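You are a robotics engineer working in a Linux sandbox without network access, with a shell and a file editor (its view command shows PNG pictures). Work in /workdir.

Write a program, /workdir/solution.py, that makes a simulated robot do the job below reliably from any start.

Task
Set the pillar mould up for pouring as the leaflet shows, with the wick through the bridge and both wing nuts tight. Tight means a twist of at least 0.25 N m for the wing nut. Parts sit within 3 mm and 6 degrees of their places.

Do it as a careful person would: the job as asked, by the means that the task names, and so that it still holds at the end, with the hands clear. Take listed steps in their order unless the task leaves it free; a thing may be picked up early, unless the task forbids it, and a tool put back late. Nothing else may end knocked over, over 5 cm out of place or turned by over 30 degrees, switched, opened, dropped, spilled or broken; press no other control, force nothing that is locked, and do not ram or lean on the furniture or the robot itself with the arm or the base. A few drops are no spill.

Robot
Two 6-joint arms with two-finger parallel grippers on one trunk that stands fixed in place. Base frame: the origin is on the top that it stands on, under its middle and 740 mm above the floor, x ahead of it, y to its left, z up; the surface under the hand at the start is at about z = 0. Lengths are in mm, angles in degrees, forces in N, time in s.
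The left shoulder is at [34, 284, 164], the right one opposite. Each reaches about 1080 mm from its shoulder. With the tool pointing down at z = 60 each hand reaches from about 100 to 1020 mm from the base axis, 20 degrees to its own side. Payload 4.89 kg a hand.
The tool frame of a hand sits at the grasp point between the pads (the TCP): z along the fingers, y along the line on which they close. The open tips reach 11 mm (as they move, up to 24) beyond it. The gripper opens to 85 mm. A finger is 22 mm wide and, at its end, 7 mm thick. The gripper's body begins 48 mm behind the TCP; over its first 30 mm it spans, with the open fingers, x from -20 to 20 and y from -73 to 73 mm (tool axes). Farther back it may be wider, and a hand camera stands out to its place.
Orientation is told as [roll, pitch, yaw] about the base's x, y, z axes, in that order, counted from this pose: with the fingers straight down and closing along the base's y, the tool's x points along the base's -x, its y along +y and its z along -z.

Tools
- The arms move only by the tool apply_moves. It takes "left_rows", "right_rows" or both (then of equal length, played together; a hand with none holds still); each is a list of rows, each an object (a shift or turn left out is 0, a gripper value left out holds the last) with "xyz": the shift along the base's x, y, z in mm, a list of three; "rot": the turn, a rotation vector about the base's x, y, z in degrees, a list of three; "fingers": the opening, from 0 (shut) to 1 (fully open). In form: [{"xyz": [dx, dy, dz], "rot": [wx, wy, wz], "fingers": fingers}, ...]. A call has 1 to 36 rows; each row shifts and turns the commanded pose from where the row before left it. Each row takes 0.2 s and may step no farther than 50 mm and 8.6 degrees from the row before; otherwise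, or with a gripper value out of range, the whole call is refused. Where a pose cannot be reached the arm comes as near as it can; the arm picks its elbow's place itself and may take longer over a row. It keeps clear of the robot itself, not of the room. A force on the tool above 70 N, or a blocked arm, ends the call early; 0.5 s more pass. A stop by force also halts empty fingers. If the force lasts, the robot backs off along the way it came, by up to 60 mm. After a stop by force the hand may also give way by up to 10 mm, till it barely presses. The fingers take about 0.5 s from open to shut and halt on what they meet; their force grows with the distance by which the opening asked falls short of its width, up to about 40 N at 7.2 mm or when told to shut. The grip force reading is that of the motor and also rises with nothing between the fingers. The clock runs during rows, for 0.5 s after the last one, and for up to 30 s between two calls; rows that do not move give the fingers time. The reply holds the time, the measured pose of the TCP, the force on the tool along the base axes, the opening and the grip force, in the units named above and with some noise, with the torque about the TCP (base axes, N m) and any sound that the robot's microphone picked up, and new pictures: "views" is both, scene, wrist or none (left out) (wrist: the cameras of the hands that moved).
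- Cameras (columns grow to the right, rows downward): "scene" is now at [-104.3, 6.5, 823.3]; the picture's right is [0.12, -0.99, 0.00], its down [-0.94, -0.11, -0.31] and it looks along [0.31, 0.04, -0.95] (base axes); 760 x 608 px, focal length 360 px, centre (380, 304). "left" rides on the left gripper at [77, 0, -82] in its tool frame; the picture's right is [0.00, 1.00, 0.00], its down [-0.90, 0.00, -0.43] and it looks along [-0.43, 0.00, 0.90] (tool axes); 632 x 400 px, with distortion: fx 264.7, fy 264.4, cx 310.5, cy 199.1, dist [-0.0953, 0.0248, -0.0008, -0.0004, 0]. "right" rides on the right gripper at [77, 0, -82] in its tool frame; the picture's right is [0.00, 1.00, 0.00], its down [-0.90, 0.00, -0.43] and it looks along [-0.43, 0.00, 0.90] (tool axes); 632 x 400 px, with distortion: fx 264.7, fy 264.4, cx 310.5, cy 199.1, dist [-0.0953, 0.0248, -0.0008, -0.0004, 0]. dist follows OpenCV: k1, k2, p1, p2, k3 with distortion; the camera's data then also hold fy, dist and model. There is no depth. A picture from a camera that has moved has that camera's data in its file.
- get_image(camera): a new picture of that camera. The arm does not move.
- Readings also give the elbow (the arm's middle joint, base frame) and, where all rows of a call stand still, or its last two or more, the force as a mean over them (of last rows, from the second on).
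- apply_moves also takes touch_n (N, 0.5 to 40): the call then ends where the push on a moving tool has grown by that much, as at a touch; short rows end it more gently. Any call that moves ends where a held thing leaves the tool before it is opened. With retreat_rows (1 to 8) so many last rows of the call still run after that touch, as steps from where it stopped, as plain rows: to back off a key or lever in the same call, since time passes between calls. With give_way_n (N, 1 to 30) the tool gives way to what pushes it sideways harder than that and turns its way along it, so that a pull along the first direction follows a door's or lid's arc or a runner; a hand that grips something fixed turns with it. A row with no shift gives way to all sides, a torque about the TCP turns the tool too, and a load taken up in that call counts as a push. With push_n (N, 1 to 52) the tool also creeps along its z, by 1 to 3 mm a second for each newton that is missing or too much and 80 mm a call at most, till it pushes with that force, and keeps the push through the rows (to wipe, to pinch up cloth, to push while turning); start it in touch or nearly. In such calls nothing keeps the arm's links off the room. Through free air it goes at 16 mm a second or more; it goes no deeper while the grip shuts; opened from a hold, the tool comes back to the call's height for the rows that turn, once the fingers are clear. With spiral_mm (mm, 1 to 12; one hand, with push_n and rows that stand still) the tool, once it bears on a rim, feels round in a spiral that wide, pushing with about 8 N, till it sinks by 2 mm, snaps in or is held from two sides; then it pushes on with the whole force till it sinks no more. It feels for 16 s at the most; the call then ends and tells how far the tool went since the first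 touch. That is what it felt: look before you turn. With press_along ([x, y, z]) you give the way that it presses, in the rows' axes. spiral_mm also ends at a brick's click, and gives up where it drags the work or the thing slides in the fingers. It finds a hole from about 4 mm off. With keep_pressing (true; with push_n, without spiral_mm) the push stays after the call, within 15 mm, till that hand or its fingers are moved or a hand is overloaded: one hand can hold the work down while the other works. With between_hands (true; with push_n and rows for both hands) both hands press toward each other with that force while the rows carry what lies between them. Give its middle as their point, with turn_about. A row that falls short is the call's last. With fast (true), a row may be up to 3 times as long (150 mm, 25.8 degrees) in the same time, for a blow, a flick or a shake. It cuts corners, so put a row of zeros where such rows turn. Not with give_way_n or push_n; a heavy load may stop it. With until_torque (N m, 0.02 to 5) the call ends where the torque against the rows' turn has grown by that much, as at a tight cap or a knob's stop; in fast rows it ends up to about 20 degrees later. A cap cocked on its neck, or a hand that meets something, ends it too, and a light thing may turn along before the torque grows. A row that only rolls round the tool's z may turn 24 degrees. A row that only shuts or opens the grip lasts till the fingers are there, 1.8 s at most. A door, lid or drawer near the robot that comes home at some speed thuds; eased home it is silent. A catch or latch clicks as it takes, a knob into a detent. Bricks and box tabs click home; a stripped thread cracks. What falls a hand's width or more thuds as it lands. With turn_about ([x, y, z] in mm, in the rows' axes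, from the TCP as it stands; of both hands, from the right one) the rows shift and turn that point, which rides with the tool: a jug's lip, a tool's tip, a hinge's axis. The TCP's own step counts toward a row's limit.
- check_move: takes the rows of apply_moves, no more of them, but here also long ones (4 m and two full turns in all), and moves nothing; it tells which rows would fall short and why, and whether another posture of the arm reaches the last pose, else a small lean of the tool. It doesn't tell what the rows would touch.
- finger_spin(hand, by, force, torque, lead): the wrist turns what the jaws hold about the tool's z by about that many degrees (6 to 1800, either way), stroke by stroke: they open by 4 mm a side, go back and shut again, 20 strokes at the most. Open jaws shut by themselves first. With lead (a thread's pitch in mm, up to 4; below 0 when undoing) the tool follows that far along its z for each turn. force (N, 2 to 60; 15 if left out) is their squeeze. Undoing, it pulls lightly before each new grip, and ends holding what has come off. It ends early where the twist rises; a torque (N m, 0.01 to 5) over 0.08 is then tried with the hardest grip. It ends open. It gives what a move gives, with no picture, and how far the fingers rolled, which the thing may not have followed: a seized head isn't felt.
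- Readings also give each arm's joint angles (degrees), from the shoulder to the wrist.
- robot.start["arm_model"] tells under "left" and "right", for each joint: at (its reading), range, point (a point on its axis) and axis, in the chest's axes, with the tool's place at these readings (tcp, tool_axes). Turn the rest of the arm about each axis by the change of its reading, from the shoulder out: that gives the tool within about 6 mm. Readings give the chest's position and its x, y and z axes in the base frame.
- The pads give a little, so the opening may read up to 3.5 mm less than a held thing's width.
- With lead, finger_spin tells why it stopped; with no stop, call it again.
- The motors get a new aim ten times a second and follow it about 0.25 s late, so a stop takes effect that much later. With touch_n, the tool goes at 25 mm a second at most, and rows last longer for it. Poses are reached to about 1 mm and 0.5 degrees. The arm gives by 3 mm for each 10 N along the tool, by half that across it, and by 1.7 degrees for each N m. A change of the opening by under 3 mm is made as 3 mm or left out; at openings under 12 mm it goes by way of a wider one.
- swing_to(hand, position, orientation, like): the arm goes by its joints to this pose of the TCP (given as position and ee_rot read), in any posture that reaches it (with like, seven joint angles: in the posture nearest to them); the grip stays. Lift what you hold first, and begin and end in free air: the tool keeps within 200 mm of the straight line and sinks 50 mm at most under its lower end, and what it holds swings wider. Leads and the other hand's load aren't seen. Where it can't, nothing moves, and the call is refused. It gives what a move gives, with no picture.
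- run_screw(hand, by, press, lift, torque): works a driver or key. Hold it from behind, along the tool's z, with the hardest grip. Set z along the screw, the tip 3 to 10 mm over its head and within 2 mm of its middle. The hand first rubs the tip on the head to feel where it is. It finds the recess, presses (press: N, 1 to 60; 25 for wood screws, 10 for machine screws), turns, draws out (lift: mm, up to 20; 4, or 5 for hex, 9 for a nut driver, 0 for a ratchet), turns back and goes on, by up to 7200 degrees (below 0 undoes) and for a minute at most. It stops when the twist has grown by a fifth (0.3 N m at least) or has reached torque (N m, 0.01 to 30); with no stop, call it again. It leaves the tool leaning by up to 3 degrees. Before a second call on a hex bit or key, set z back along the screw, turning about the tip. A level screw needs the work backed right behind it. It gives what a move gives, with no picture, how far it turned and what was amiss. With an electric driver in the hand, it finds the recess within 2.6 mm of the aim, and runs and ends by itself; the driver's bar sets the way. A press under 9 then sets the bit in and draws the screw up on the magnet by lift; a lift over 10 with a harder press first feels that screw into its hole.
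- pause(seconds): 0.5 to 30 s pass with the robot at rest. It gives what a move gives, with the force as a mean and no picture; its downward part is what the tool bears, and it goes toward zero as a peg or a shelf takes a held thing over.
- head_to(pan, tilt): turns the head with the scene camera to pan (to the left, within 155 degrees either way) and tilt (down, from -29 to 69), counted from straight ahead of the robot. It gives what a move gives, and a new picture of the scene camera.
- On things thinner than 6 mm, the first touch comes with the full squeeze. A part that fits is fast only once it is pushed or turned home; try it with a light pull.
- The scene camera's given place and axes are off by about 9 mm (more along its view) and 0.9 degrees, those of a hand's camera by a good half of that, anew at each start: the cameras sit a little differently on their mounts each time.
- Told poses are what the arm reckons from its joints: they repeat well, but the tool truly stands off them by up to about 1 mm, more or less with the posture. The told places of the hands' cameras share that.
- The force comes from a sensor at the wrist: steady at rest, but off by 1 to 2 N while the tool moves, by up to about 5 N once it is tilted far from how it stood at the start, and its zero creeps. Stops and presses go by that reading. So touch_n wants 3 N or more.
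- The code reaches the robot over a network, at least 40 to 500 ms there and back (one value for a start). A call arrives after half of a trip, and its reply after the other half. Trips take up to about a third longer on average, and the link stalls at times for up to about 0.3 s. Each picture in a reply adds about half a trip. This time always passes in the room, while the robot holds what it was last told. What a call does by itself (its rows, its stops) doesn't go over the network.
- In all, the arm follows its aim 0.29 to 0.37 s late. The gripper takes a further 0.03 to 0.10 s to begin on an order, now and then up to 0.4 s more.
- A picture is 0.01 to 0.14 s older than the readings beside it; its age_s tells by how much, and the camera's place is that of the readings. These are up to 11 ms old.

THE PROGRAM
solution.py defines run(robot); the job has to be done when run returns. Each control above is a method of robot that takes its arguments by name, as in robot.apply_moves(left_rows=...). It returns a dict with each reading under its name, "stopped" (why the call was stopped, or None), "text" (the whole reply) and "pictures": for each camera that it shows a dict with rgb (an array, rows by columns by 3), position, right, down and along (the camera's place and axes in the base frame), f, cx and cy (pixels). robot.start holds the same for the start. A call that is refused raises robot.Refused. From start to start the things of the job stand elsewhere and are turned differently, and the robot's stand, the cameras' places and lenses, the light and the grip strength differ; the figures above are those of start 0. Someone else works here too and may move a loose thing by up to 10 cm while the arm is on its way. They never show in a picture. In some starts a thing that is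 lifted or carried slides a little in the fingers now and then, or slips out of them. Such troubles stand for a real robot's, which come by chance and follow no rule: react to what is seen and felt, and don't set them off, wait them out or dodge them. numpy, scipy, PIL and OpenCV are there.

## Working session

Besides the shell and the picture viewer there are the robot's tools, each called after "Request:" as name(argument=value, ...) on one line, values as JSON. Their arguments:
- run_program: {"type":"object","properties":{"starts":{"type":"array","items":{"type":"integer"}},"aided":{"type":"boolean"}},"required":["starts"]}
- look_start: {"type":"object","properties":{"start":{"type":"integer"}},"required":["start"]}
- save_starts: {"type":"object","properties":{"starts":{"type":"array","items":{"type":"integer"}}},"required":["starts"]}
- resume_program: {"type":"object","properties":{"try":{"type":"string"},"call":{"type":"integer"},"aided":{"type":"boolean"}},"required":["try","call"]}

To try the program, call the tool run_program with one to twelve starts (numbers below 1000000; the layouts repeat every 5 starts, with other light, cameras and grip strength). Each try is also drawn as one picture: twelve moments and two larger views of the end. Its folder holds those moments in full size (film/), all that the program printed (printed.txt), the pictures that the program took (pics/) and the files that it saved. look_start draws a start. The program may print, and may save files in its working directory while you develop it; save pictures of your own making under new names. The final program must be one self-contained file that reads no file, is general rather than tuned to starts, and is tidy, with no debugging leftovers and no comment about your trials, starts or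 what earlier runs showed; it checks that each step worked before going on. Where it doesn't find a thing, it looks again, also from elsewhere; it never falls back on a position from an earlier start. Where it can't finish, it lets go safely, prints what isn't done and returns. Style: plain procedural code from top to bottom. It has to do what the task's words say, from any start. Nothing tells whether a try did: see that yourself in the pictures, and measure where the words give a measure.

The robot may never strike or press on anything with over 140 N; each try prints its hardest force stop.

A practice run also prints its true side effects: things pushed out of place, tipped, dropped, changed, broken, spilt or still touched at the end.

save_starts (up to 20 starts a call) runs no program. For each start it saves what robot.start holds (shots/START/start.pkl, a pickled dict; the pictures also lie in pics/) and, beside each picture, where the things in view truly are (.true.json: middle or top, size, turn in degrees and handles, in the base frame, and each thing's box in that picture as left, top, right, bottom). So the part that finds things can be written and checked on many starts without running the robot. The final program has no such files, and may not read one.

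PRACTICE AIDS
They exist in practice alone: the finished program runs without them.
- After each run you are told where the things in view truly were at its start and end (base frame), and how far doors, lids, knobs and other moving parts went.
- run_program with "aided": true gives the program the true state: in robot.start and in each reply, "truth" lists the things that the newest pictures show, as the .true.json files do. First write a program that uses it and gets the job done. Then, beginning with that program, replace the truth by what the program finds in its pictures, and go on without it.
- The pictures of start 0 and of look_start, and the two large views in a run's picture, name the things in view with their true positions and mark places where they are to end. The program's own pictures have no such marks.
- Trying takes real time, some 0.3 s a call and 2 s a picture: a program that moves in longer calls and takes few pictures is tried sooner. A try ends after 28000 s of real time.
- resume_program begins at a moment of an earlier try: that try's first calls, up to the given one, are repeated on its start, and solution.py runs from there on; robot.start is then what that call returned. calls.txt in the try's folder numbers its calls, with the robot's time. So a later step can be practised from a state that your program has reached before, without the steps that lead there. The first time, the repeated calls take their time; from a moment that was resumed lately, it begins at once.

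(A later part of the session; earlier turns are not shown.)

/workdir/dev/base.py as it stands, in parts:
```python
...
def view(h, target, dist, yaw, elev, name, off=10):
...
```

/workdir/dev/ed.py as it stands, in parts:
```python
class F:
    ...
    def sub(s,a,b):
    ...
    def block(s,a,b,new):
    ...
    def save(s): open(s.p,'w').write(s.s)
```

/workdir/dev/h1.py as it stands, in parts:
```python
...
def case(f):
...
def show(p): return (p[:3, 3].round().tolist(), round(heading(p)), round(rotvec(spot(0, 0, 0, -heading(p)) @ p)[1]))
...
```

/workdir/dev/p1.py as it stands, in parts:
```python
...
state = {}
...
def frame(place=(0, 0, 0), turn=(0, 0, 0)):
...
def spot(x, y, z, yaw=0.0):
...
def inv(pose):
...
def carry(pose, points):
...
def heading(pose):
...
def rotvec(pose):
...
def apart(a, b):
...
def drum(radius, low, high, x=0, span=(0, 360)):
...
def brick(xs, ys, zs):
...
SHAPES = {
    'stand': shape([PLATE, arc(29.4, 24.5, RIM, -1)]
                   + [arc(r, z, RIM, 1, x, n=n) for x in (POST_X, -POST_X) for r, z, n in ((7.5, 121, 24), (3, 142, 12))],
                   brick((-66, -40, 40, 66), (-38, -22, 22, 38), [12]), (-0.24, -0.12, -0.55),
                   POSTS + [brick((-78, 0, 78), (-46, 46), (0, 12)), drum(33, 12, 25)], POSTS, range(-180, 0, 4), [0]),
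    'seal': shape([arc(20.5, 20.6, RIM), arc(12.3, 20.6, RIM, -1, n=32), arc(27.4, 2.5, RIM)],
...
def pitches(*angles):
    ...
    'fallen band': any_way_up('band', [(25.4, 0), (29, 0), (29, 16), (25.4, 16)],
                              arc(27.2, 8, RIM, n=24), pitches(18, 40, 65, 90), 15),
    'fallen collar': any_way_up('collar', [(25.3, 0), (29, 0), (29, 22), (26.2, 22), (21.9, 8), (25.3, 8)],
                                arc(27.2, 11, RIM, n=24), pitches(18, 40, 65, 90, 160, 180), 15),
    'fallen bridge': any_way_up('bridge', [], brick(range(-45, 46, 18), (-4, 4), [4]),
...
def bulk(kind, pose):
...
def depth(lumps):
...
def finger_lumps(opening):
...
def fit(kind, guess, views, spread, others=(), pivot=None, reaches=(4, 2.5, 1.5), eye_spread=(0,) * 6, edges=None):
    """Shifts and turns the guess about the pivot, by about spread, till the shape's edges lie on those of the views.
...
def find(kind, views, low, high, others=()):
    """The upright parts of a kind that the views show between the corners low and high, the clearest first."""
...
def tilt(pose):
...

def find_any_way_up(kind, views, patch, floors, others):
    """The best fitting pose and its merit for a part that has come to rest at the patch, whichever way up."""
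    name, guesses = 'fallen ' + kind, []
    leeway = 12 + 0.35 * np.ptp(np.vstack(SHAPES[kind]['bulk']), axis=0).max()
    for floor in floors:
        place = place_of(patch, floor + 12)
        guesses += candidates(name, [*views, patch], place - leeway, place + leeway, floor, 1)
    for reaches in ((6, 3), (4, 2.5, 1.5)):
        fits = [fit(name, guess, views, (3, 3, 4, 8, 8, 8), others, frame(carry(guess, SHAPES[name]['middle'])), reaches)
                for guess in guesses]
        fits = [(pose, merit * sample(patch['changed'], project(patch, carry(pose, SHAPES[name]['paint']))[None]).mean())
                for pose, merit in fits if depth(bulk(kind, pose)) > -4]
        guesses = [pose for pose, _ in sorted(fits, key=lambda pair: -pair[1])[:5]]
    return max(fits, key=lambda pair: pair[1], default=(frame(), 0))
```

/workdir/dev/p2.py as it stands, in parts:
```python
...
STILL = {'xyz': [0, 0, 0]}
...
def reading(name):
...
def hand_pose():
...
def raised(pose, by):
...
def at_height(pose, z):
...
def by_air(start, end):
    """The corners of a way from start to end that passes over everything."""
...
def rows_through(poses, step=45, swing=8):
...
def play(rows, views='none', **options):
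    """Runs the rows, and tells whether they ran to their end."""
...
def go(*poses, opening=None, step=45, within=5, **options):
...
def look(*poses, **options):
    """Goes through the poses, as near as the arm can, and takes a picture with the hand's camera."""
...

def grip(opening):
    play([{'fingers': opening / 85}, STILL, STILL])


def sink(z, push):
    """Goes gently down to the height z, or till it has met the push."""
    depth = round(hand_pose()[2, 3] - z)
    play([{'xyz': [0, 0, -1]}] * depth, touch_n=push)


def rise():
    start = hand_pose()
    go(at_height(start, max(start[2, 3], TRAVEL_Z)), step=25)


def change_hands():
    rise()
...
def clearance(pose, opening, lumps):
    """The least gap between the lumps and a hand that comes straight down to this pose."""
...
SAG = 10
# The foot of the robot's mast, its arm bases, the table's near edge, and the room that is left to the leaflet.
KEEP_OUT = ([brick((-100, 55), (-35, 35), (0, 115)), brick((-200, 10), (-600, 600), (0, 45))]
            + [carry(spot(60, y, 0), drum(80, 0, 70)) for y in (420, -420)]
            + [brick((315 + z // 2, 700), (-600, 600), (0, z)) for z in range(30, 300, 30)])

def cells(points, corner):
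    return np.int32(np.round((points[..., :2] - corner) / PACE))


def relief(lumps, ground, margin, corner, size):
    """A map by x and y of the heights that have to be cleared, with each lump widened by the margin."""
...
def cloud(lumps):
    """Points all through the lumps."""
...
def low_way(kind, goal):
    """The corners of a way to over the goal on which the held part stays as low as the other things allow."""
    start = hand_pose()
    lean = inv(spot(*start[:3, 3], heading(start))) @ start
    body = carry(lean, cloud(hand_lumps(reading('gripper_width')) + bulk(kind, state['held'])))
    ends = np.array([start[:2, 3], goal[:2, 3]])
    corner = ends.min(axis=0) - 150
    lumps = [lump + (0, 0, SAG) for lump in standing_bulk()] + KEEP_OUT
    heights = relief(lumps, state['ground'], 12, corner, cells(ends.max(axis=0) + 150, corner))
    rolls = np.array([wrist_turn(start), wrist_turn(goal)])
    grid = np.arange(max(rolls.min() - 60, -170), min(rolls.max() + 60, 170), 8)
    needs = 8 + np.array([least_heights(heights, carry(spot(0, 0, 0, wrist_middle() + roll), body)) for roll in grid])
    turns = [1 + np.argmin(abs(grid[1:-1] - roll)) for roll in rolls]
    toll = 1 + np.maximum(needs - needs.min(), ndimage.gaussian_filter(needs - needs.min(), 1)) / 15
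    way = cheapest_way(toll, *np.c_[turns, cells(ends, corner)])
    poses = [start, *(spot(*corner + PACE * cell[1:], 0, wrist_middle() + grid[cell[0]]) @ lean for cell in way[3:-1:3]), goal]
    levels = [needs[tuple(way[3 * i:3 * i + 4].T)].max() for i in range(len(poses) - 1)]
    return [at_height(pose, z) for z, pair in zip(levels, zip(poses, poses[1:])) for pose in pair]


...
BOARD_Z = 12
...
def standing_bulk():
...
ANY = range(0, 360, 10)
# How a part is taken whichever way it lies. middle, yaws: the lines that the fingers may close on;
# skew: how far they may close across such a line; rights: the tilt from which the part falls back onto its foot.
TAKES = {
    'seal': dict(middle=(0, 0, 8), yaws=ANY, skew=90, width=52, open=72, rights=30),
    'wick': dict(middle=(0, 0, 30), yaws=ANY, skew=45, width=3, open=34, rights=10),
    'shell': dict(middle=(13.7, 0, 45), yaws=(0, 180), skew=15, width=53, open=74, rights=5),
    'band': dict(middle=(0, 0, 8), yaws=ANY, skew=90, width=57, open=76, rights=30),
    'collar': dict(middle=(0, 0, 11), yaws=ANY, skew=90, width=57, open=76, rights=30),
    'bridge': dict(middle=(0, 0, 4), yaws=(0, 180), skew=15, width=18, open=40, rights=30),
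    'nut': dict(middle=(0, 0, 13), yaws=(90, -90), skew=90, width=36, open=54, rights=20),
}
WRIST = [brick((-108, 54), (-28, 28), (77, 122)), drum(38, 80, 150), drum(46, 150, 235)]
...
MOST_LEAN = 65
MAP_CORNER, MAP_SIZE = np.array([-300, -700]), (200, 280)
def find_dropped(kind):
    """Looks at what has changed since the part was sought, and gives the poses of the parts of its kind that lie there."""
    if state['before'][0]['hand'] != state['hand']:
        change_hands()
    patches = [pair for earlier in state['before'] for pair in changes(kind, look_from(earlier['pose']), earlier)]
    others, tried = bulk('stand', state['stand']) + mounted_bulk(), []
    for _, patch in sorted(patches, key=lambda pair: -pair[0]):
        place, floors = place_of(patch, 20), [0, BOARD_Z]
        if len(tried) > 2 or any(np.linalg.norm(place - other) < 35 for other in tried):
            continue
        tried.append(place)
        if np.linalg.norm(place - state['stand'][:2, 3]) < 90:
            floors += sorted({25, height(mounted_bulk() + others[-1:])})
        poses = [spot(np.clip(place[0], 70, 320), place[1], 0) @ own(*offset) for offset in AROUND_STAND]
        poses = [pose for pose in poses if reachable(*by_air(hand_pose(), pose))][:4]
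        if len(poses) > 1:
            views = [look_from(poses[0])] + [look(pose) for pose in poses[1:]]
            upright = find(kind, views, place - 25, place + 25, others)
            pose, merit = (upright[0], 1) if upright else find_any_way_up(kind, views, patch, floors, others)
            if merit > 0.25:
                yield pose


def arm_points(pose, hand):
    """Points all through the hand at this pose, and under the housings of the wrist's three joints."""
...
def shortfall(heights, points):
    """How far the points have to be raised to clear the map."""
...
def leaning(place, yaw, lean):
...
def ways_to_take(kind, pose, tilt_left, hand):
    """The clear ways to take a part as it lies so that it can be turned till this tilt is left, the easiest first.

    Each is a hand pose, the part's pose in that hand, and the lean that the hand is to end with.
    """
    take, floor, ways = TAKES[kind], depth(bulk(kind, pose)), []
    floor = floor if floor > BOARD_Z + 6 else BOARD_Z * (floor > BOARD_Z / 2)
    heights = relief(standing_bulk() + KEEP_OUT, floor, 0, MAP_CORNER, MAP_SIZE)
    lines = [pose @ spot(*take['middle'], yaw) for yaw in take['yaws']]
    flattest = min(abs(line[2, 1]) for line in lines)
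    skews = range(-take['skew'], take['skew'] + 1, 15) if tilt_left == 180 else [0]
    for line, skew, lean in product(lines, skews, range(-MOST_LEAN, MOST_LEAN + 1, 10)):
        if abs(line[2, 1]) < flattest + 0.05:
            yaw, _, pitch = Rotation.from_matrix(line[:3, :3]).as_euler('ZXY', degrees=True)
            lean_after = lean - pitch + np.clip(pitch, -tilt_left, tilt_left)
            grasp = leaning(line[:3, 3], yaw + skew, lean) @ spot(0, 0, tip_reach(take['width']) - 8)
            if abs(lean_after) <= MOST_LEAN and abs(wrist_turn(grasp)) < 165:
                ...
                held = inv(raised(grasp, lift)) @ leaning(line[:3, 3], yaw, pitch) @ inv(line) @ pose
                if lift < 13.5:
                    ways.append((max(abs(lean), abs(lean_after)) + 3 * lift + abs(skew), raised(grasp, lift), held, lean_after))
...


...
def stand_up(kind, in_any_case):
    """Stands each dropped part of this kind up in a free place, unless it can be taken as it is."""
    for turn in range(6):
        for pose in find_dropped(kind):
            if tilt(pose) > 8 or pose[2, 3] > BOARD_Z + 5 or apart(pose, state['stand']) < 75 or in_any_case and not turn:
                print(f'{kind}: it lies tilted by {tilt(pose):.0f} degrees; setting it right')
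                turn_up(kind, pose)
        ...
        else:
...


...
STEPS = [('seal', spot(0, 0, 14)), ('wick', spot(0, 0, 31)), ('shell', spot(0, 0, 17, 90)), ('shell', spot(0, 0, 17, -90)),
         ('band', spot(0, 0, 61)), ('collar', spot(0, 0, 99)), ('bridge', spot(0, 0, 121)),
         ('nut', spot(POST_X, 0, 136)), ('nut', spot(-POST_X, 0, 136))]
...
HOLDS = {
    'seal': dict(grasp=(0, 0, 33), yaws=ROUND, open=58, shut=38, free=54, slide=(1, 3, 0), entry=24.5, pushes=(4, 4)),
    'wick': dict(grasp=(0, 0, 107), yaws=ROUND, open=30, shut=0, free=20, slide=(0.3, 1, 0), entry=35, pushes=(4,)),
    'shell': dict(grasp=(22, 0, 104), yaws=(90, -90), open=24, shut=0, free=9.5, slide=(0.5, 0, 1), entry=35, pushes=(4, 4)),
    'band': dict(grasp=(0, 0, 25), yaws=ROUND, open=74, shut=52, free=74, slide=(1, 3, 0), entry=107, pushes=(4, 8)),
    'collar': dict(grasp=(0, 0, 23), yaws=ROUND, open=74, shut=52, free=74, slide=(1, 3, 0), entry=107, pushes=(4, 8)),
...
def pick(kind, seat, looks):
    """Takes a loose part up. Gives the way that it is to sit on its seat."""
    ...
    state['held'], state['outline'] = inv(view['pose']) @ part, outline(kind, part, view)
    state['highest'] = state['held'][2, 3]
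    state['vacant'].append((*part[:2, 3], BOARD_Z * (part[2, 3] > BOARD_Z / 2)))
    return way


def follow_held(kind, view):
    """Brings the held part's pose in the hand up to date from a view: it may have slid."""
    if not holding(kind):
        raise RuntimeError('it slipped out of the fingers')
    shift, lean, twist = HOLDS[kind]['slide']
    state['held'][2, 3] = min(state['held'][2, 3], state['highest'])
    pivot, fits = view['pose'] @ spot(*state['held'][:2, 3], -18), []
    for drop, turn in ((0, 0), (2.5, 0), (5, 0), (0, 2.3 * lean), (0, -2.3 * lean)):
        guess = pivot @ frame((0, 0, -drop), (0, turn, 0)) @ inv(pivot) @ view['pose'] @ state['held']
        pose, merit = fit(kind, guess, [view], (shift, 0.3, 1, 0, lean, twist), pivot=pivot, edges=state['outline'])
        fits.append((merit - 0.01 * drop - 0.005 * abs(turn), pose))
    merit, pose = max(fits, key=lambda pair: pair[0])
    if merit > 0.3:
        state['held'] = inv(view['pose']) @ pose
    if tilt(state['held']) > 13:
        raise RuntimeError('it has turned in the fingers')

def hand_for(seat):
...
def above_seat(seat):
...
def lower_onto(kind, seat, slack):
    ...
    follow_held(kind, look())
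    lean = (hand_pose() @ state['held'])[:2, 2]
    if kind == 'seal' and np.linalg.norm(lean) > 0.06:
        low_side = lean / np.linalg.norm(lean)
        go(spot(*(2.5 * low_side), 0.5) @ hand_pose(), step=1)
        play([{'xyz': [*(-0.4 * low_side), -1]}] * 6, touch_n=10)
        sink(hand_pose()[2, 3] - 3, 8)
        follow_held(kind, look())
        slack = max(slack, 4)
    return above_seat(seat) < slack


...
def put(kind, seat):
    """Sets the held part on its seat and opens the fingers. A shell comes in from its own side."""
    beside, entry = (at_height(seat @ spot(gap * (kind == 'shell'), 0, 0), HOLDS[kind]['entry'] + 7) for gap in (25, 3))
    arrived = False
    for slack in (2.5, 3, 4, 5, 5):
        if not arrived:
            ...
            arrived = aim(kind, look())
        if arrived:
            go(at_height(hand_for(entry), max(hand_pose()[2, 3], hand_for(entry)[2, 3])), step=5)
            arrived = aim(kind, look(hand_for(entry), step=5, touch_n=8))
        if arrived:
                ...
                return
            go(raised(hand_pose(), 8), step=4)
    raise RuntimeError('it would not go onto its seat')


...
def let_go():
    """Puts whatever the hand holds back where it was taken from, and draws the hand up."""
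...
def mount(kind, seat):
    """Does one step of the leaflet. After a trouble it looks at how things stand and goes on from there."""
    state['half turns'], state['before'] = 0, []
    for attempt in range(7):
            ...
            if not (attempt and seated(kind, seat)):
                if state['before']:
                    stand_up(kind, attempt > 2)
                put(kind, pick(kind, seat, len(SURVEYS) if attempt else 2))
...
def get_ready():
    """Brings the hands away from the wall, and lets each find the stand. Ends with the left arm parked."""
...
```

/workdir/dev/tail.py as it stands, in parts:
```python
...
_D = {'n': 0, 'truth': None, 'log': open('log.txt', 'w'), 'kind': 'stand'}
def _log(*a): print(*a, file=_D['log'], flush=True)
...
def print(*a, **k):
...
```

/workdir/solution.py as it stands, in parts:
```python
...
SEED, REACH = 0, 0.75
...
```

View /workdir/tmp/m.png

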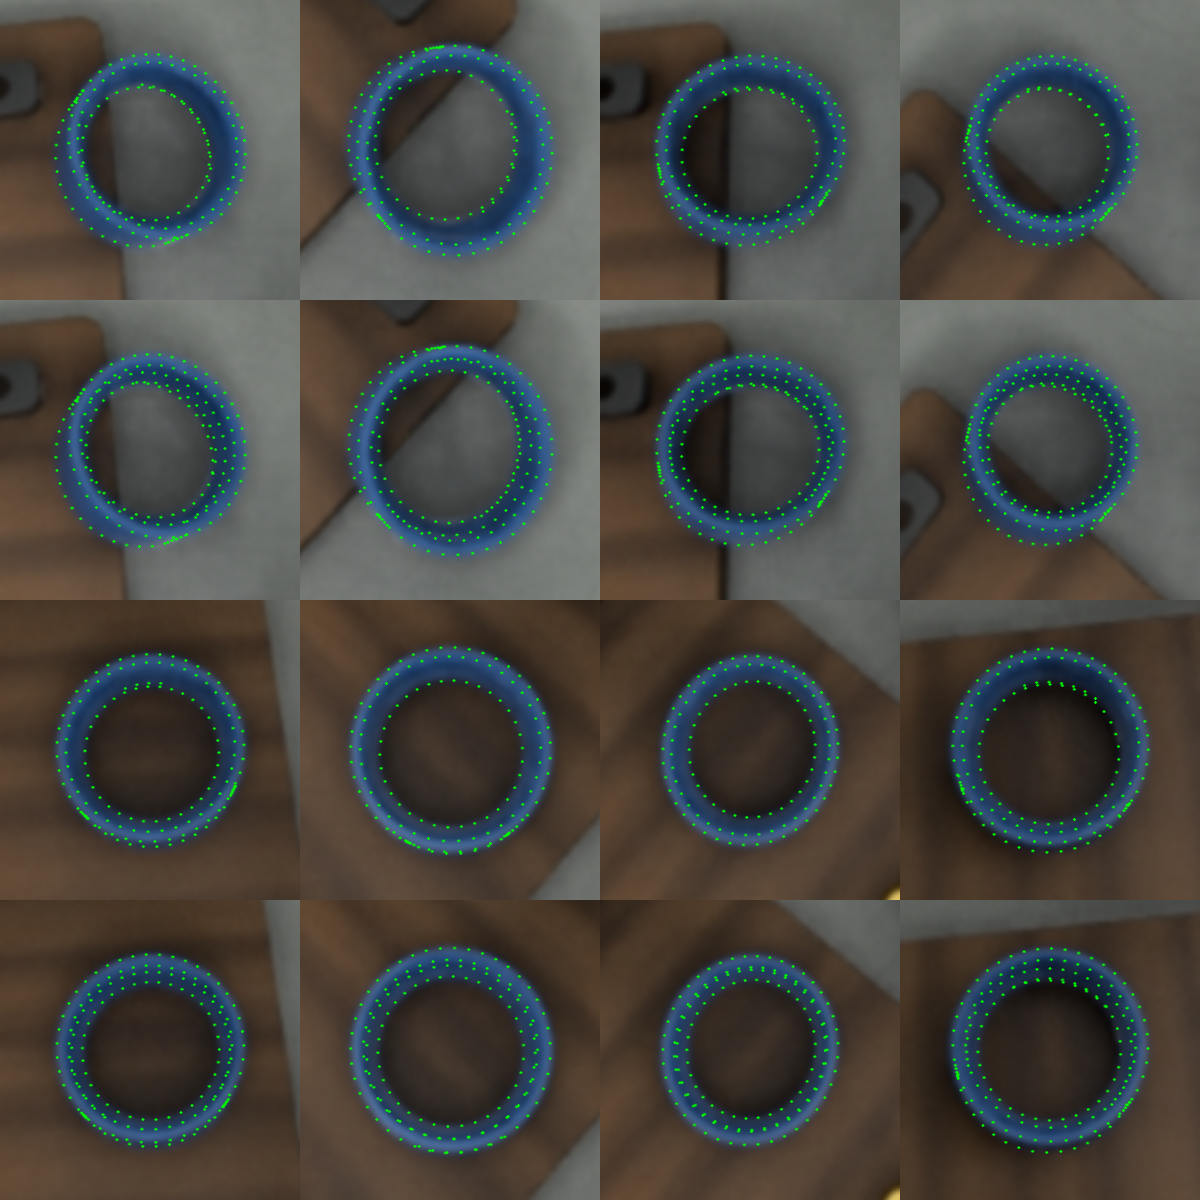

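```bash
cd /workdir/dev; cp p1.py p1_v4.py; cp p2.py p2_v4.py; cat ed.py; cat > /tmp/e.py <<'EOF'
from ed import F
f=F('p1.py')
f.sub("pitches(18, 40, 65, 90, 160, 180), 15)","pitches(18, 40, 65, 90), 15)")
f.save()
f=F('p2.py')
f.sub("""    pivot, fits = view['pose'] @ spot(*state['held'][:2, 3], -18), []
    for drop, turn in ((0, 0), (2.5, 0), (5, 0), (0, 2.3 * lean), (0, -2.3 * lean)):
        guess = pivot @ frame((0, 0, -drop), (0, turn, 0)) @ inv(pivot) @ view['pose'] @ state['held']
        pose, merit = fit(kind, guess, [view], (shift, 0.3, 1, 0, lean, twist), pivot=pivot, edges=state['outline'])
        fits.append((merit - 0.01 * drop - 0.005 * abs(turn), pose))
    merit, pose = max(fits, key=lambda pair: pair[0])
    if merit > 0.3:
        state['held'] = inv(view['pose']) @ pose
""","""    pivot, fits = view['pose'] @ spot(*state['held'][:2, 3], -18), [(0.25, state['held'])]
    for drop, turn in ((0, 0), (2.5, 0), (5, 0), (0, 2.3 * lean), (0, -2.3 * lean)):
        guess = pivot @ frame((0, 0, -drop), (0, turn, 0)) @ inv(pivot) @ view['pose'] @ state['held']
        pose, merit = fit(kind, guess, [view], (shift, 0.3, 1, 0, lean, twist), pivot=pivot, edges=state['outline'])
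        x, _, z = (inv(view['pose']) @ pose - state['held'])[:3, 3]
        fits.append((merit - 0.04 * abs(x) - max(0.04 * z, -0.01 * z) - 0.005 * abs(turn), inv(view['pose']) @ pose))
    state['held'] = max(fits, key=lambda pair: pair[0])[1]
    change = inv(state['gripped']) @ state['held']
    if np.linalg.norm(change[:3, 3]) < 2 and np.linalg.norm(rotvec(change)) < 2:
        state['held'] = state['gripped'] @ frame(change[:3, 3] / 2, rotvec(change) / 2)
""")
f.sub("""    \"\"\"Brings the held part's pose in the hand up to date from a view: it may have slid.\"\"\"""",
"""    \"\"\"Brings the held part's pose in the hand up to date from a view: it may have slid.

    A change so small that it may be an error of either view counts half.
    \"\"\"""")
f.sub("min(state['held'][2, 3], state['highest'])","min(state['held'][2, 3], state['gripped'][2, 3])")
f.sub("    state['highest'] = state['held'][2, 3]\n","    state['gripped'] = state['held'].copy()\n")
f.sub("""    lean = (hand_pose() @ state['held'])[:2, 2]
    if kind == 'seal' and np.linalg.norm(lean) > 0.06:
        low_side = lean / np.linalg.norm(lean)
        go(spot(*(2.5 * low_side), 0.5) @ hand_pose(), step=1)
        play([{'xyz': [*(-0.4 * low_side), -1]}] * 6, touch_n=10)
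        sink(hand_pose()[2, 3] - 3, 8)
        follow_held(kind, look())
        slack = max(slack, 4)
    return above_seat(seat) < slack
""","""    return above_seat(seat) < slack and tilt(hand_pose() @ state['held']) < 2 * slack
""")
f.sub("for slack in (2.5, 3, 4, 5, 5):","for slack in (2.5, 3, 3.5, 4, 4, 4):")
f.sub("""        if arrived:
            go(at_height(hand_for(entry), max(""","""        if arrived:
            state['left at'] = hand_for(seat), state['taken']
            go(at_height(hand_for(entry), max(""")
f.sub("""                return
            go(raised(hand_pose(), 8), step=4)
""","""                return
            if kind == 'seal':
                low_side = (inv(state['stand']) @ hand_pose() @ state['held'])[:2, 2]
                entry = spot(*(5 * low_side), 0) @ entry
            go(raised(hand_pose(), 8), step=4)
""")
f.sub("""    \"\"\"Sets the held part on its seat and opens the fingers. A shell comes in from its own side.\"\"\"""",
"""    \"\"\"Sets the held part on its seat and opens the fingers.

    A shell comes in from its own side. A seal that has caught on the rim is tried again a little toward its low side.
    \"\"\"""")
f.sub("""            grip(opening)
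    state['taken'] = None
    rise()
""","""            grip(opening)
            state['left at'] = None
    state['taken'] = None
    rise()


def take_back(kind):
    \"\"\"Takes off a part that was left askew on its seat.\"\"\"
    (pose, taken), state['left at'] = state['left at'], None
    go(*by_air(hand_pose(), raised(pose, 45)), opening=HOLDS[kind]['free'])
    sink(pose[2, 3] + 2, 4)
    grip(HOLDS[kind]['shut'])
    state['taken'] = taken
    go(raised(hand_pose(), 20), step=5)
    let_go()
""")
f.sub("state['half turns'], state['before'] = 0, []","state['half turns'], state['before'], state['left at'] = 0, [], None")
f.sub("""                if state['before']:
                    stand_up(""","""                if state['left at']:
                    take_back(kind)
                if state['before']:
                    stand_up(""")
# bridge on its supports, wider window
f.sub("""            upright = find(kind, views, place - 25, place + 25, others)
""","""            upright = find(kind, views, place - leeway(kind) - 10, place + leeway(kind) + 10, others)
""")
f.sub("""            if tilt(pose) > 8 or pose[2, 3] > BOARD_Z + 5 or apart(pose, state['stand']) < 75 or in_any_case and not turn:
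""","""            stands = tilt(pose) < 8 and pose[2, 3] < max(SHAPES[kind]['floors']) + 5 and apart(pose, state['stand']) > 75
            if not stands or in_any_case and not turn:
""")
f.sub("""# skew: how far they may close across such a line; rights: the tilt from which the part falls back onto its foot.
""","""# skew: how far they may close across such a line; spare: how much higher they may hold it;
# rights: the tilt from which the part falls back onto its foot.
""")
f.sub("width=52, open=72, rights=30","width=52, open=72, spare=13, rights=30")
f.sub("width=3, open=34, rights=10","width=3, open=34, spare=13, rights=10")
f.sub("width=53, open=74, rights=5","width=53, open=74, spare=13, rights=5")
f.sub("'band': dict(middle=(0, 0, 8), yaws=ANY, skew=90, width=57, open=76, rights=30","'band': dict(middle=(0, 0, 8), yaws=ANY, skew=90, width=57, open=76, spare=13, rights=30")
f.sub("'collar': dict(middle=(0, 0, 11), yaws=ANY, skew=90, width=57, open=76, rights=30","'collar': dict(middle=(0, 0, 11), yaws=ANY, skew=90, width=57, open=76, spare=13, rights=30")
f.sub("width=18, open=40, rights=30","width=18, open=40, spare=13, rights=30")
f.sub("width=36, open=54, rights=20","width=36, open=54, spare=13, rights=30")
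f.sub("if lift < 13.5:","if lift <= take['spare']:")
f.save()
f=F('p1.py')
f.sub("""    leeway = 12 + 0.35 * np.ptp(np.vstack(SHAPES[kind]['bulk']), axis=0).max()
""","")
f.sub("place - leeway, place + leeway, floor, 1)","place - leeway(kind), place + leeway(kind), floor, 1)")
f.sub("""def find_any_way_up(""","""def leeway(kind):
    \"\"\"How far a part's middle may lie from its patch.\"\"\"
    return 12 + 0.35 * np.ptp(np.vstack(SHAPES[kind]['bulk']), axis=0).max()


def find_any_way_up(""")
f.save()
EOF
PYTHONPATH=. python /tmp/e.py; grep -n "leeway" p1.py | head -20
```

```text
class F:
    def __init__(s,p): s.p=p; s.s=open(p).read()
    def sub(s,a,b):
        assert s.s.count(a)==1,(s.s.count(a),a); s.s=s.s.replace(a,b)
    def block(s,a,b,new):
        i=s.s.index(a); j=s.s.index(b,i); s.s=s.s[:i]+new+s.s[j:]
    def save(s): open(s.p,'w').write(s.s)
96:def shape(edges, paint, colour, bulk, hides=(), yaws=(0,), floors=(12, 0), leeway=(0.13, 0.18, 0.8), enough=0.5):
99:            'hides': list(hides), 'yaws': yaws, 'floors': floors, 'leeway': leeway, 'enough': enough,
126:                  arc(27.2, 15.6, RIM, n=24), (0.5, -0.55, -0.35), [drum(29, 0, 16)], leeway=(0.15, 0.22, 1.0), enough=0.45),
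128:                    arc(27.2, 21.5, RIM, n=24), (-0.32, 0.36, -0.35), [drum(29, 0, 22)], leeway=(0.2, 0.2, 1.0)),
133:                    leeway=(0.13, 0.18, 0.45), enough=0.55),
140:                 leeway=(0.15, 0.27, 1.2), enough=0.33),
263:    off = (hue(rgb) - state['white'][hand] - SHAPES[kind]['colour']) / SHAPES[kind]['leeway']
486:def leeway(kind):
496:        guesses += candidates(name, [*views, patch], place - leeway(kind), place + leeway(kind), floor, 1)
```

```bash
cd /workdir/dev; sed -i 's/def leeway(kind)/def search_radius(kind)/; s/leeway(kind)/search_radius(kind)/g' p1.py p2.py; cat > /tmp/e.py <<'EOF'
from ed import F
f=F('p2.py')
f.s=f.s.replace("spare=13, ","lean=65, ")
f.sub("width=36, open=54, lean=65","width=36, open=54, lean=15")
f.sub("spare: how much higher they may hold it;","lean: how far the hand may lean to take it;")
f.sub("if lift <= take['spare']:","if lift < 13.5:")
f.sub("range(-MOST_LEAN, MOST_LEAN + 1, 10)):","range(-take['lean'], take['lean'] + 1, 10)):")
f.sub("""            upright = find(kind, views, place - search_radius(kind) - 10, place + search_radius(kind) + 10, others)
""","""            radius = search_radius(kind) + 10
            upright = find(kind, views, place - radius, place + radius, others)
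""")
f.save()
EOF
PYTHONPATH=. python /tmp/e.py
cat > x5.py <<'EOF'

# ======== repeated drops of one kind, skipping the steps before it
_R = {'reach': Counter()}
_reach2, _turn_up = reachable, turn_up
class _Enough(Exception): pass
def reachable(*p):
    ok = _reach2(*p); _R['reach'][_sys._getframe(1).f_code.co_name, len(p), ok] += 1; return ok
def turn_up(kind, pose):
    _R['reach'].clear(); _R['turns'] += 1
    if _R['turns'] > 4: raise _Enough('turns')
    try: _turn_up(kind, pose)
    finally: _log('   REACH', dict(_R['reach']))
def run(robot):
    state.update(robot=robot, reply=robot.start, bias={}, eye={}, white={}, mounted=[], loose=[], vacant=[], taken=None)
    rng = np.random.default_rng(int(abs(robot.start['left_position'][0] * 10)) + SEED)
    get_ready()
    kind, seat = STEPS[STEP]; state['mounted'] = STEPS[:STEP]; _D['kind'] = kind
    state['half turns'], state['before'], state['left at'] = 0, [], None
    for n in range(DROPS + 1):
        _R['turns'] = 0
        try:
            if state['before']: stand_up(kind, False)
            w = pick(kind, seat, 4)
            print('PICKED', n)
            if n == DROPS: break
            goal = hand_for(at_height(w, HOLDS[kind]['entry'] + 7))
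            way = low_way(kind, goal); m = rng.integers(2, int(len(way) * REACH))
            play([row for row in rows_through(way[:m], 22) if np.linalg.norm([*row['xyz'], *row.get('rot', [])]) > 0.5])
            H = hand_pose(); lean = rng.choice([-1, 1]) * LEAN
            go(raised(H, UP + 1))
            if clearance(hand_pose(), 60, standing_bulk()) > 40 and reachable(hand_pose() @ frame(turn=(0, lean, 0))): go(hand_pose() @ frame(turn=(0, lean, 0)))
            play([{'fingers': min(1, (reading('gripper_width') + 14) / 85)}, STILL, STILL, STILL]); go(raised(hand_pose(), 100))
            _log('INJECT', kind, H[:3, 3], 'lean', lean); state['taken'] = None
        except (RuntimeError, robot.Refused) as e:
            print('error', e); let_go()
        except _Enough as e:
            print('ENOUGH', e); break
    let_go()
EOF
(cat p1.py p2.py tail.py x5.py; echo "SEED, REACH, STEP, DROPS, LEAN, UP = 0, 0.7, 7, 3, 55, 40") > ../solution.py; python -m py_compile ../solution.py
```

```text
(no output)
```

Request:
run_program(starts=[20,21,22,23], aided=true)

```text
start 20: the program ran to its end; ended at 274 s after 144 calls; force stops 0; side effects: none; picture: runs/039_start20/film.png
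truly, at the start (base frame, mm): mould stand middle [188.0, 30.0, 71.0], turned -85.0 degrees; pink mould seal middle [113.0, 287.0, 23.0], turned -86.0 degrees; long wick middle [119.0, 203.0, 66.0], turned -86.0 degrees; mould shell middle [208.0, 300.0, 57.0], turned -86.0 degrees; mould shell middle [215.0, 212.0, 57.0], turned -86.0 degrees; orange clamp band middle [103.0, -167.0, 20.0], turned -83.0 degrees; wick bridge middle [193.0, -203.0, 24.0], turned -83.0 degrees; wing nut middle [32.0, -182.0, 22.0], turned -83.0 degrees; pillar mould leaflet middle [441.0, 61.0, 133.0], turned -101.0 degrees; room door lever middle [563.0, 711.0, 281.0], turned to -0.0 degrees (shut 0.0, open 40.0)
truly, at the end (base frame, mm): mould stand middle [188.0, 30.0, 71.0], turned -85.0 degrees; pink mould seal middle [113.0, 287.0, 23.0], turned -86.0 degrees; long wick middle [119.0, 203.0, 66.0], turned -86.0 degrees; mould shell middle [208.0, 300.0, 57.0], turned -86.0 degrees; mould shell middle [215.0, 212.0, 57.0], turned -86.0 degrees; orange clamp band middle [108.0, -164.0, 20.0], turned -83.0 degrees; blue pouring collar middle [113.0, -259.0, 23.0], turned -83.0 degrees; wick bridge middle [193.0, -203.0, 24.0], turned -83.0 degrees; wing nut middle [62.0, -90.0, 8.0], turned -14.0 degrees; wing nut middle [41.0, -261.0, 22.0], turned -83.0 degrees; collar board middle [116.0, -212.0, 11.0], turned -83.0 degrees; pillar mould leaflet middle [441.0, 61.0, 133.0], turned -101.0 degrees
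truly, parts that move: room door lever turns from 0 (shut) to 40 (open) degrees: -0 at the start, -0 to -0 on the way, -0 at the end
PICKED 0
nut: it lies tilted by 89 degrees; setting it right
error there is no clear way to stand it up
nut: it lies tilted by 89 degrees; setting it right
error there is no clear way to stand it up
nut: it lies tilted by 89 degrees; setting it right
error there is no clear way to stand it up

start 21: the program ran to its end; ended at 267 s after 127 calls; force stops 0; side effects: none; picture: runs/039_start21/film.png
truly, at the start (base frame, mm): mould stand middle [201.0, 7.0, 71.0], turned -57.0 degrees; pink mould seal middle [175.0, 294.0, 23.0], turned -110.0 degrees; long wick middle [147.0, 215.0, 66.0], turned -110.0 degrees; mould shell middle [267.0, 267.0, 57.0], turned -110.0 degrees; mould shell middle [237.0, 184.0, 57.0], turned -110.0 degrees; orange clamp band middle [105.0, -184.0, 20.0], turned -84.0 degrees; blue pouring collar middle [115.0, -276.0, 23.0], turned -84.0 degrees; wick bridge middle [195.0, -221.0, 24.0], turned -84.0 degrees; wing nut middle [34.0, -198.0, 22.0], turned -84.0 degrees; pillar mould leaflet middle [483.0, 58.0, 133.0], turned -88.0 degrees; shell board middle [211.0, 240.0, 7.0], turned -110.0 degrees
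truly, at the end (base frame, mm): mould stand middle [201.0, 7.0, 71.0], turned -57.0 degrees; pink mould seal middle [175.0, 294.0, 23.0], turned -110.0 degrees; long wick middle [147.0, 215.0, 66.0], turned -110.0 degrees; mould shell middle [267.0, 267.0, 57.0], turned -110.0 degrees; mould shell middle [237.0, 184.0, 57.0], turned -110.0 degrees; orange clamp band middle [139.0, -154.0, 20.0], turned -86.0 degrees; blue pouring collar middle [115.0, -276.0, 23.0], turned -84.0 degrees; wick bridge middle [195.0, -221.0, 24.0], turned -84.0 degrees; wing nut middle [111.0, -114.0, 10.0], turned -36.0 degrees; wing nut middle [42.0, -278.0, 22.0], turned -84.0 degrees; collar board middle [118.0, -229.0, 11.0], turned -84.0 degrees; pillar mould leaflet middle [483.0, 58.0, 133.0], turned -88.0 degrees
PICKED 0
PICKED 1
error the arm was stopped on its way: stopped in row 8 (left hand): the force on the tool changed by as much as was asked; the commanded pose now lies on the row's line, as far along as the tool got
error the arm was stopped on its way: stopped in row 8 (left hand): the force on the tool changed by as much as was asked; the commanded pose now lies on the row's line, as far along as the tool got

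start 22: the program ran to its end; ended at 237 s after 117 calls; force stops 0; side effects: none; picture: runs/039_start22/film.png
truly, at the start (base frame, mm): mould stand middle [148.0, 25.0, 71.0], turned -90.0 degrees; pink mould seal middle [89.0, 267.0, 23.0], turned -81.0 degrees; long wick middle [102.0, 184.0, 66.0], turned -81.0 degrees; mould shell middle [183.0, 287.0, 57.0], turned -81.0 degrees; mould shell middle [196.0, 200.0, 57.0], turned -81.0 degrees; orange clamp band middle [99.0, -139.0, 20.0], turned -87.0 degrees; blue pouring collar middle [104.0, -231.0, 23.0], turned -87.0 degrees; wick bridge middle [188.0, -180.0, 24.0], turned -87.0 degrees; wing nut middle [28.0, -149.0, 22.0], turned -87.0 degrees; wing nut middle [32.0, -229.0, 22.0], turned -87.0 degrees; pillar mould leaflet middle [482.0, -74.0, 133.0], turned -82.0 degrees; room door lever middle [563.0, 711.0, 281.0], turned to -0.0 degrees (shut 0.0, open 40.0)
truly, at the end (base frame, mm): mould stand middle [148.0, 25.0, 71.0], turned -90.0 degrees; pink mould seal middle [89.0, 267.0, 23.0], turned -81.0 degrees; long wick middle [102.0, 184.0, 66.0], turned -81.0 degrees; mould shell middle [183.0, 287.0, 57.0], turned -81.0 degrees; mould shell middle [196.0, 200.0, 57.0], turned -81.0 degrees; orange clamp band middle [100.0, -139.0, 20.0], turned -87.0 degrees; blue pouring collar middle [104.0, -231.0, 23.0], turned -87.0 degrees; wick bridge middle [188.0, -180.0, 24.0], turned -87.0 degrees; wing nut middle [63.0, -133.0, 22.0], turned -73.0 degrees; wing nut middle [32.0, -229.0, 22.0], turned -87.0 degrees; collar board middle [110.0, -184.0, 11.0], turned -87.0 degrees
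truly, parts that move: room door lever turns from 0 (shut) to 40 (open) degrees: -0 at the start, -0 to -0 on the way, -0 at the end
PICKED 0
error the arm was stopped on its way: stopped in row 7 (left hand): the force on the tool changed by as much as was asked; the commanded pose now lies on the row's line, as far along as the tool got
error the arm was stopped on its way: stopped in row 8 (left hand): the force on the tool changed by as much as was asked; the commanded pose now lies on the row's line, as far along as the tool got
error the arm was stopped on its way: stopped in row 8 (left hand): the force on the tool changed by as much as was asked; the commanded pose now lies on the row's line, as far along as the tool got

start 23: the program ran to its end; ended at 339 s after 143 calls; force stops 0; side effects: none; picture: runs/039_start23/film.png
truly, at the start (base frame, mm): mould stand middle [152.0, 19.0, 71.0], turned -88.0 degrees; pink mould seal middle [162.0, 298.0, 23.0], turned -100.0 degrees; long wick middle [147.0, 216.0, 66.0], turned -100.0 degrees; mould shell middle [258.0, 287.0, 57.0], turned -100.0 degrees; mould shell middle [242.0, 200.0, 57.0], turned -100.0 degrees; orange clamp band middle [169.0, -139.0, 20.0], turned -100.0 degrees; blue pouring collar middle [154.0, -230.0, 23.0], turned -100.0 degrees; wing nut middle [97.0, -133.0, 22.0], turned -100.0 degrees; wing nut middle [84.0, -212.0, 22.0], turned -100.0 degrees; pillar mould leaflet middle [476.0, 30.0, 133.0], turned -101.0 degrees; room door lever middle [563.0, 711.0, 281.0], turned to -0.0 degrees (shut 0.0, open 40.0); collar board middle [170.0, -186.0, 11.0], turned -100.0 degrees
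truly, at the end (base frame, mm): mould stand middle [152.0, 19.0, 71.0], turned -88.0 degrees; pink mould seal middle [162.0, 298.0, 23.0], turned -100.0 degrees; long wick middle [147.0, 216.0, 66.0], turned -100.0 degrees; mould shell middle [258.0, 287.0, 57.0], turned -100.0 degrees; mould shell middle [242.0, 200.0, 57.0], turned -100.0 degrees; orange clamp band middle [169.0, -139.0, 20.0], turned -100.0 degrees; blue pouring collar middle [154.0, -230.0, 23.0], turned -100.0 degrees; wick bridge middle [247.0, -199.0, 24.0], turned -100.0 degrees; wing nut middle [104.0, -109.0, 22.0], turned -114.0 degrees; wing nut middle [84.0, -212.0, 22.0], turned -100.0 degrees; collar board middle [170.0, -186.0, 11.0], turned -100.0 degrees; pillar mould leaflet middle [476.0, 30.0, 133.0], turned -101.0 degrees
truly, parts that move: room door lever turns from 0 (shut) to 40 (open) degrees: -0 at the start, -0 to -0 on the way, -0 at the end
PICKED 0
PICKED 1
PICKED 2
PICKED 3
```

```bash
cd /workdir/runs; grep -E "INJECT|ANY|TURN|REACH|CHANGES" 039_start20/log.txt 039_start21/log.txt | cut -c1-230; for d in 036_start10 036_start21 036_start22 036_start18 036_start24; do echo $d; grep -B3 -A1 "===== nut" $d/log.txt | grep LOOK | cut -c1-80; done; head -5 036_start21/calls.txt
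```

```text
039_start20/log.txt:INJECT nut [ 101.6 -120.2   54.7] lean 55
039_start20/log.txt:   CHANGES [(338, [65.0, -93.0])] [([62.0, -90.0, 8.0], 90), ([41.0, -261.0, 22.0], 0)]
039_start20/log.txt:   CHANGES [(168, [64.0, -84.0])] [([62.0, -90.0, 8.0], 90), ([41.0, -261.0, 22.0], 0)]
039_start20/log.txt:   ANY nut at [ 65.1 -92.8] q 0.39 [ 60.5 -89.2   9.2] tilt 89 xz -0.28 [([62.0, -90.0, 8.0], 90), ([41.0, -261.0, 22.0], 0)]
039_start20/log.txt:   REACH {('plan_turn', 3, True): 15, ('plan_turn', 3, False): 1}
039_start20/log.txt:   CHANGES [(325, [65.0, -93.0])] [([62.0, -90.0, 8.0], 90), ([41.0, -261.0, 22.0], 0)]
039_start20/log.txt:   CHANGES [(169, [64.0, -84.0])] [([62.0, -90.0, 8.0], 90), ([41.0, -261.0, 22.0], 0)]
039_start20/log.txt:   ANY nut at [ 65.4 -93.4] q 0.40 [ 60.7 -89.1   7.5] tilt 89 xz -0.23 [([62.0, -90.0, 8.0], 90), ([41.0, -261.0, 22.0], 0)]
039_start20/log.txt:   REACH {('plan_turn', 3, True): 14, ('plan_turn', 3, False): 2}
039_start20/log.txt:   CHANGES [(328, [66.0, -93.0])] [([62.0, -90.0, 8.0], 90), ([41.0, -261.0, 22.0], 0)]
039_start20/log.txt:   CHANGES [(167, [64.0, -84.0])] [([62.0, -90.0, 8.0], 90), ([41.0, -261.0, 22.0], 0)]
039_start20/log.txt:   ANY nut at [ 65.7 -93.1] q 0.40 [ 60.8 -89.3   7.4] tilt 89 xz -0.23 [([62.0, -90.0, 8.0], 90), ([41.0, -261.0, 22.0], 0)]
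039_start20/log.txt:   REACH {('plan_turn', 3, True): 14, ('plan_turn', 3, False): 2}
039_start21/log.txt:INJECT nut [ 124.7 -137.2   54. ] lean 55
039_start21/log.txt:   CHANGES [(215, [113.0, -115.0])] [([111.0, -114.0, 10.0], 0), ([42.0, -278.0, 22.0], 0)]
039_start21/log.txt:   CHANGES [(122, [114.0, -108.0])] [([111.0, -114.0, 10.0], 0), ([42.0, -278.0, 22.0], 0)]
039_start21/log.txt:INJECT nut [ 111.5 -113.4   54.1] lean -55
039_start21/log.txt:   CHANGES [(219, [112.0, -115.0])] [([111.0, -114.0, 10.0], 0), ([42.0, -278.0, 22.0], 0)]
039_start21/log.txt:   CHANGES [(131, [114.0, -108.0])] [([111.0, -114.0, 10.0], 0), ([42.0, -278.0, 22.0], 0)]
039_start21/log.txt:   CHANGES [(225, [112.0, -115.0])] [([111.0, -114.0, 10.0], 0), ([42.0, -278.0, 22.0], 0)]
039_start21/log.txt:   CHANGES [(136, [114.0, -108.0])] [([111.0, -114.0, 10.0], 0), ([42.0, -278.0, 22.0], 0)]
036_start10
LOOK 070_nut_look_from t 562.4 [ 150.1 -230.5  289.6] yaw -90 w 84.8
LOOK 078_nut_look_from t 743.0 [ 150.4 -230.3  289.4] yaw -90 w 84.8
036_start21
LOOK 072_nut_look_from t 579.6 [ 149.7 -229.5  290.1] yaw -90 w 85.1
LOOK 080_nut_look_from t 759.9 [ 149.5 -229.1  289.1] yaw -90 w 85.1
036_start22
LOOK 070_nut_look_from t 544.6 [ 149.9 -230.2  289.6] yaw -90 w 84.7
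LOOK 078_nut_look_from t 714.1 [ 151.5 -229.   290.2] yaw -90 w 85.1
036_start18
LOOK 070_nut_look_from t 568.0 [ 150.3 -230.4  289.6] yaw -90 w 84.8
LOOK 078_nut_look_from t 745.7 [ 150.5 -230.1  290.3] yaw -90 w 84.8
036_start24
LOOK 072_nut_look_from t 559.0 [ 149.3 -230.2  290.2] yaw -90 w 85.2
LOOK 080_nut_look_from t 733.3 [ 150.1 -229.9  289.9] yaw -90 w 85.2
1 2.3 s apply_moves
2 3.9 s apply_moves
3 6.1 s apply_moves
4 7.7 s apply_moves
5 13.7 s apply_moves
```

```bash
cd /workdir/dev; cat > t30.py <<'EOF'
exec(open('h1.py').read())
f=sorted(glob.glob('../runs/039_start20/any_*'))[0]
a=case(f); pose=a['pose']; kind='nut'; take=TAKES[kind]
print(state['vacant'], state['hand'], len(state['loose']))
hand = cloud(finger_lumps(take['open']) + finger_lumps(take['width']) + WRIST)
for tl in (0,30,90,180):
    W=ways_to_take(kind,pose,tl,hand); print(tl,[(show(g),round(l),h[:3,3].round().tolist()) for g,h,l in W[:4]])
places = [*state['vacant'], *carry(state['stand'], brick((-30, 0, 30), (-92, 92), [0]))]
g,held,lean=ways_to_take(kind,pose,30,hand)[0]
for place in places:
    heights=relief(standing_bulk() + KEEP_OUT, place[2], 10, MAP_CORNER, MAP_SIZE); out=[]
    for swing in range(-150,181,30):
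        down = leaning((0, 0, 0), heading(g) + swing, lean)
        middle = carry(down @ held, SHAPES['fallen ' + kind]['middle'])
        down[:3, 3] = np.subtract(place, (*middle[:2], depth(bulk(kind, down @ held))))
        out.append(round(shortfall(heights, np.vstack([arm_points(down, hand), *bulk(kind, down @ held)]))))
    print(np.round(place),out)
EOF
python t30.py
```

```text
[(np.float64(31.6306901827686), np.float64(-180.2791443266145), np.int64(12))] left 2
0 []
30 [(([61.0, -88.0, 34.0], -103, 5), 64, [14.0, 0.0, -24.0]), (([61.0, -88.0, 35.0], 77, -5), -64, [-14.0, 0.0, -24.0])]
90 [(([61.0, -88.0, 34.0], -103, 5), 5, [14.0, 0.0, -24.0]), (([61.0, -88.0, 35.0], 77, -5), -5, [-14.0, 0.0, -24.0])]
180 [(([61.0, -88.0, 34.0], -103, 5), 5, [14.0, 0.0, -24.0]), (([61.0, -88.0, 35.0], 77, -5), -5, [-14.0, 0.0, -24.0]), (([60.0, -88.0, 32.0], -118, 5), 5, [13.0, 3.0, -22.0]), (([60.0, -88.0, 32.0], 62, -5), -5, [-13.0, -3.0, -22.0])]
[  32. -180.   12.] [90, 108, 33, 27, 28, 28, 31, 26, 12, 12, 99, 113]
[93. 50.  0.] [107, 107, 102, 103, 103, 105, 112, 130, 117, 117, 114, 114]
[276.  69.   0.] [105, 117, 117, 117, 130, 112, 101, 200, 218, 218, 199, 88]
[96. 20.  0.] [107, 107, 103, 103, 107, 107, 116, 130, 130, 130, 130, 116]
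[279.  39.   0.] [116, 130, 130, 130, 130, 116, 111, 201, 218, 218, 199, 90]
[99. -9.  0.] [107, 105, 103, 103, 105, 107, 105, 117, 117, 117, 130, 112]
[282.   9.   0.] [112, 130, 117, 117, 114, 112, 113, 204, 239, 218, 199, 92]
```

```bash
cd /workdir/dev; cat > /tmp/e.py <<'EOF'
from ed import F
f=F('p2.py')
f.block("# The foot of the robot's mast,","\n\ndef cells(","""# The foot of the robot's mast, its arm bases, and the room that is left to the leaflet.
KEEP_OUT = ([brick((-100, 55), (-35, 35), (0, 115))] + [carry(spot(60, y, 0), drum(80, 0, 70)) for y in (420, -420)]
            + [brick((315 + z // 2, 700), (-600, 600), (0, z)) for z in range(30, 300, 30)])
TABLE_EDGE = brick((-200, 10), (-600, 600), (0, 45))
""")
f.sub("for lump in standing_bulk()] + KEEP_OUT\n","for lump in standing_bulk()] + KEEP_OUT + [TABLE_EDGE]\n")
f.save()
f=F('x5.py')
f.sub("kind, seat = STEPS[STEP]; state['mounted'] = STEPS[:STEP]; _D['kind'] = kind","for kind, seat in STEPS[:STEP]: mount(kind, seat)\n    kind, seat = STEPS[STEP]; _D['kind'] = kind; _log('===== DROPS')")
f.save()
EOF
PYTHONPATH=. python /tmp/e.py; python t30.py;  (cat p1.py p2.py tail.py x5.py; echo "SEED, REACH, STEP, DROPS, LEAN, UP = 0, 0.7, 7, 3, 60, 45") > ../solution.py; python -m py_compile ../solution.py
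```

```text
[(np.float64(31.6306901827686), np.float64(-180.2791443266145), np.int64(12))] left 2
0 []
30 [(([61.0, -88.0, 34.0], -103, 5), 64, [14.0, 0.0, -24.0]), (([61.0, -88.0, 35.0], 77, -5), -64, [-14.0, 0.0, -24.0])]
90 [(([60.0, -90.0, 25.0], -103, 15), 15, [13.0, 0.0, -13.0]), (([60.0, -90.0, 25.0], 77, -15), -15, [-13.0, 0.0, -13.0]), (([61.0, -88.0, 34.0], -103, 5), 5, [14.0, 0.0, -24.0]), (([61.0, -88.0, 35.0], 77, -5), -5, [-14.0, 0.0, -24.0])]
180 [(([60.0, -90.0, 25.0], -103, 15), 15, [13.0, 0.0, -13.0]), (([60.0, -90.0, 25.0], 77, -15), -15, [-13.0, 0.0, -13.0]), (([60.0, -88.0, 24.0], -118, 5), 5, [13.0, 3.0, -14.0]), (([61.0, -88.0, 24.0], 92, -5), -5, [-13.0, 3.0, -14.0])]
[  32. -180.   12.] [90, 108, 33, 0, 5, 28, 31, 5, 5, 11, 99, 113]
[93. 50.  0.] [107, 107, 102, 103, 103, 105, 112, 130, 117, 117, 114, 114]
[276.  69.   0.] [105, 117, 117, 117, 130, 112, 101, 200, 218, 218, 199, 88]
[96. 20.  0.] [107, 107, 103, 103, 107, 107, 116, 130, 130, 130, 130, 116]
[279.  39.   0.] [116, 130, 130, 130, 130, 116, 111, 201, 218, 218, 199, 90]
[99. -9.  0.] [107, 105, 103, 103, 105, 107, 105, 117, 117, 117, 130, 112]
[282.   9.   0.] [112, 130, 117, 117, 114, 112, 113, 204, 239, 218, 199, 92]
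```

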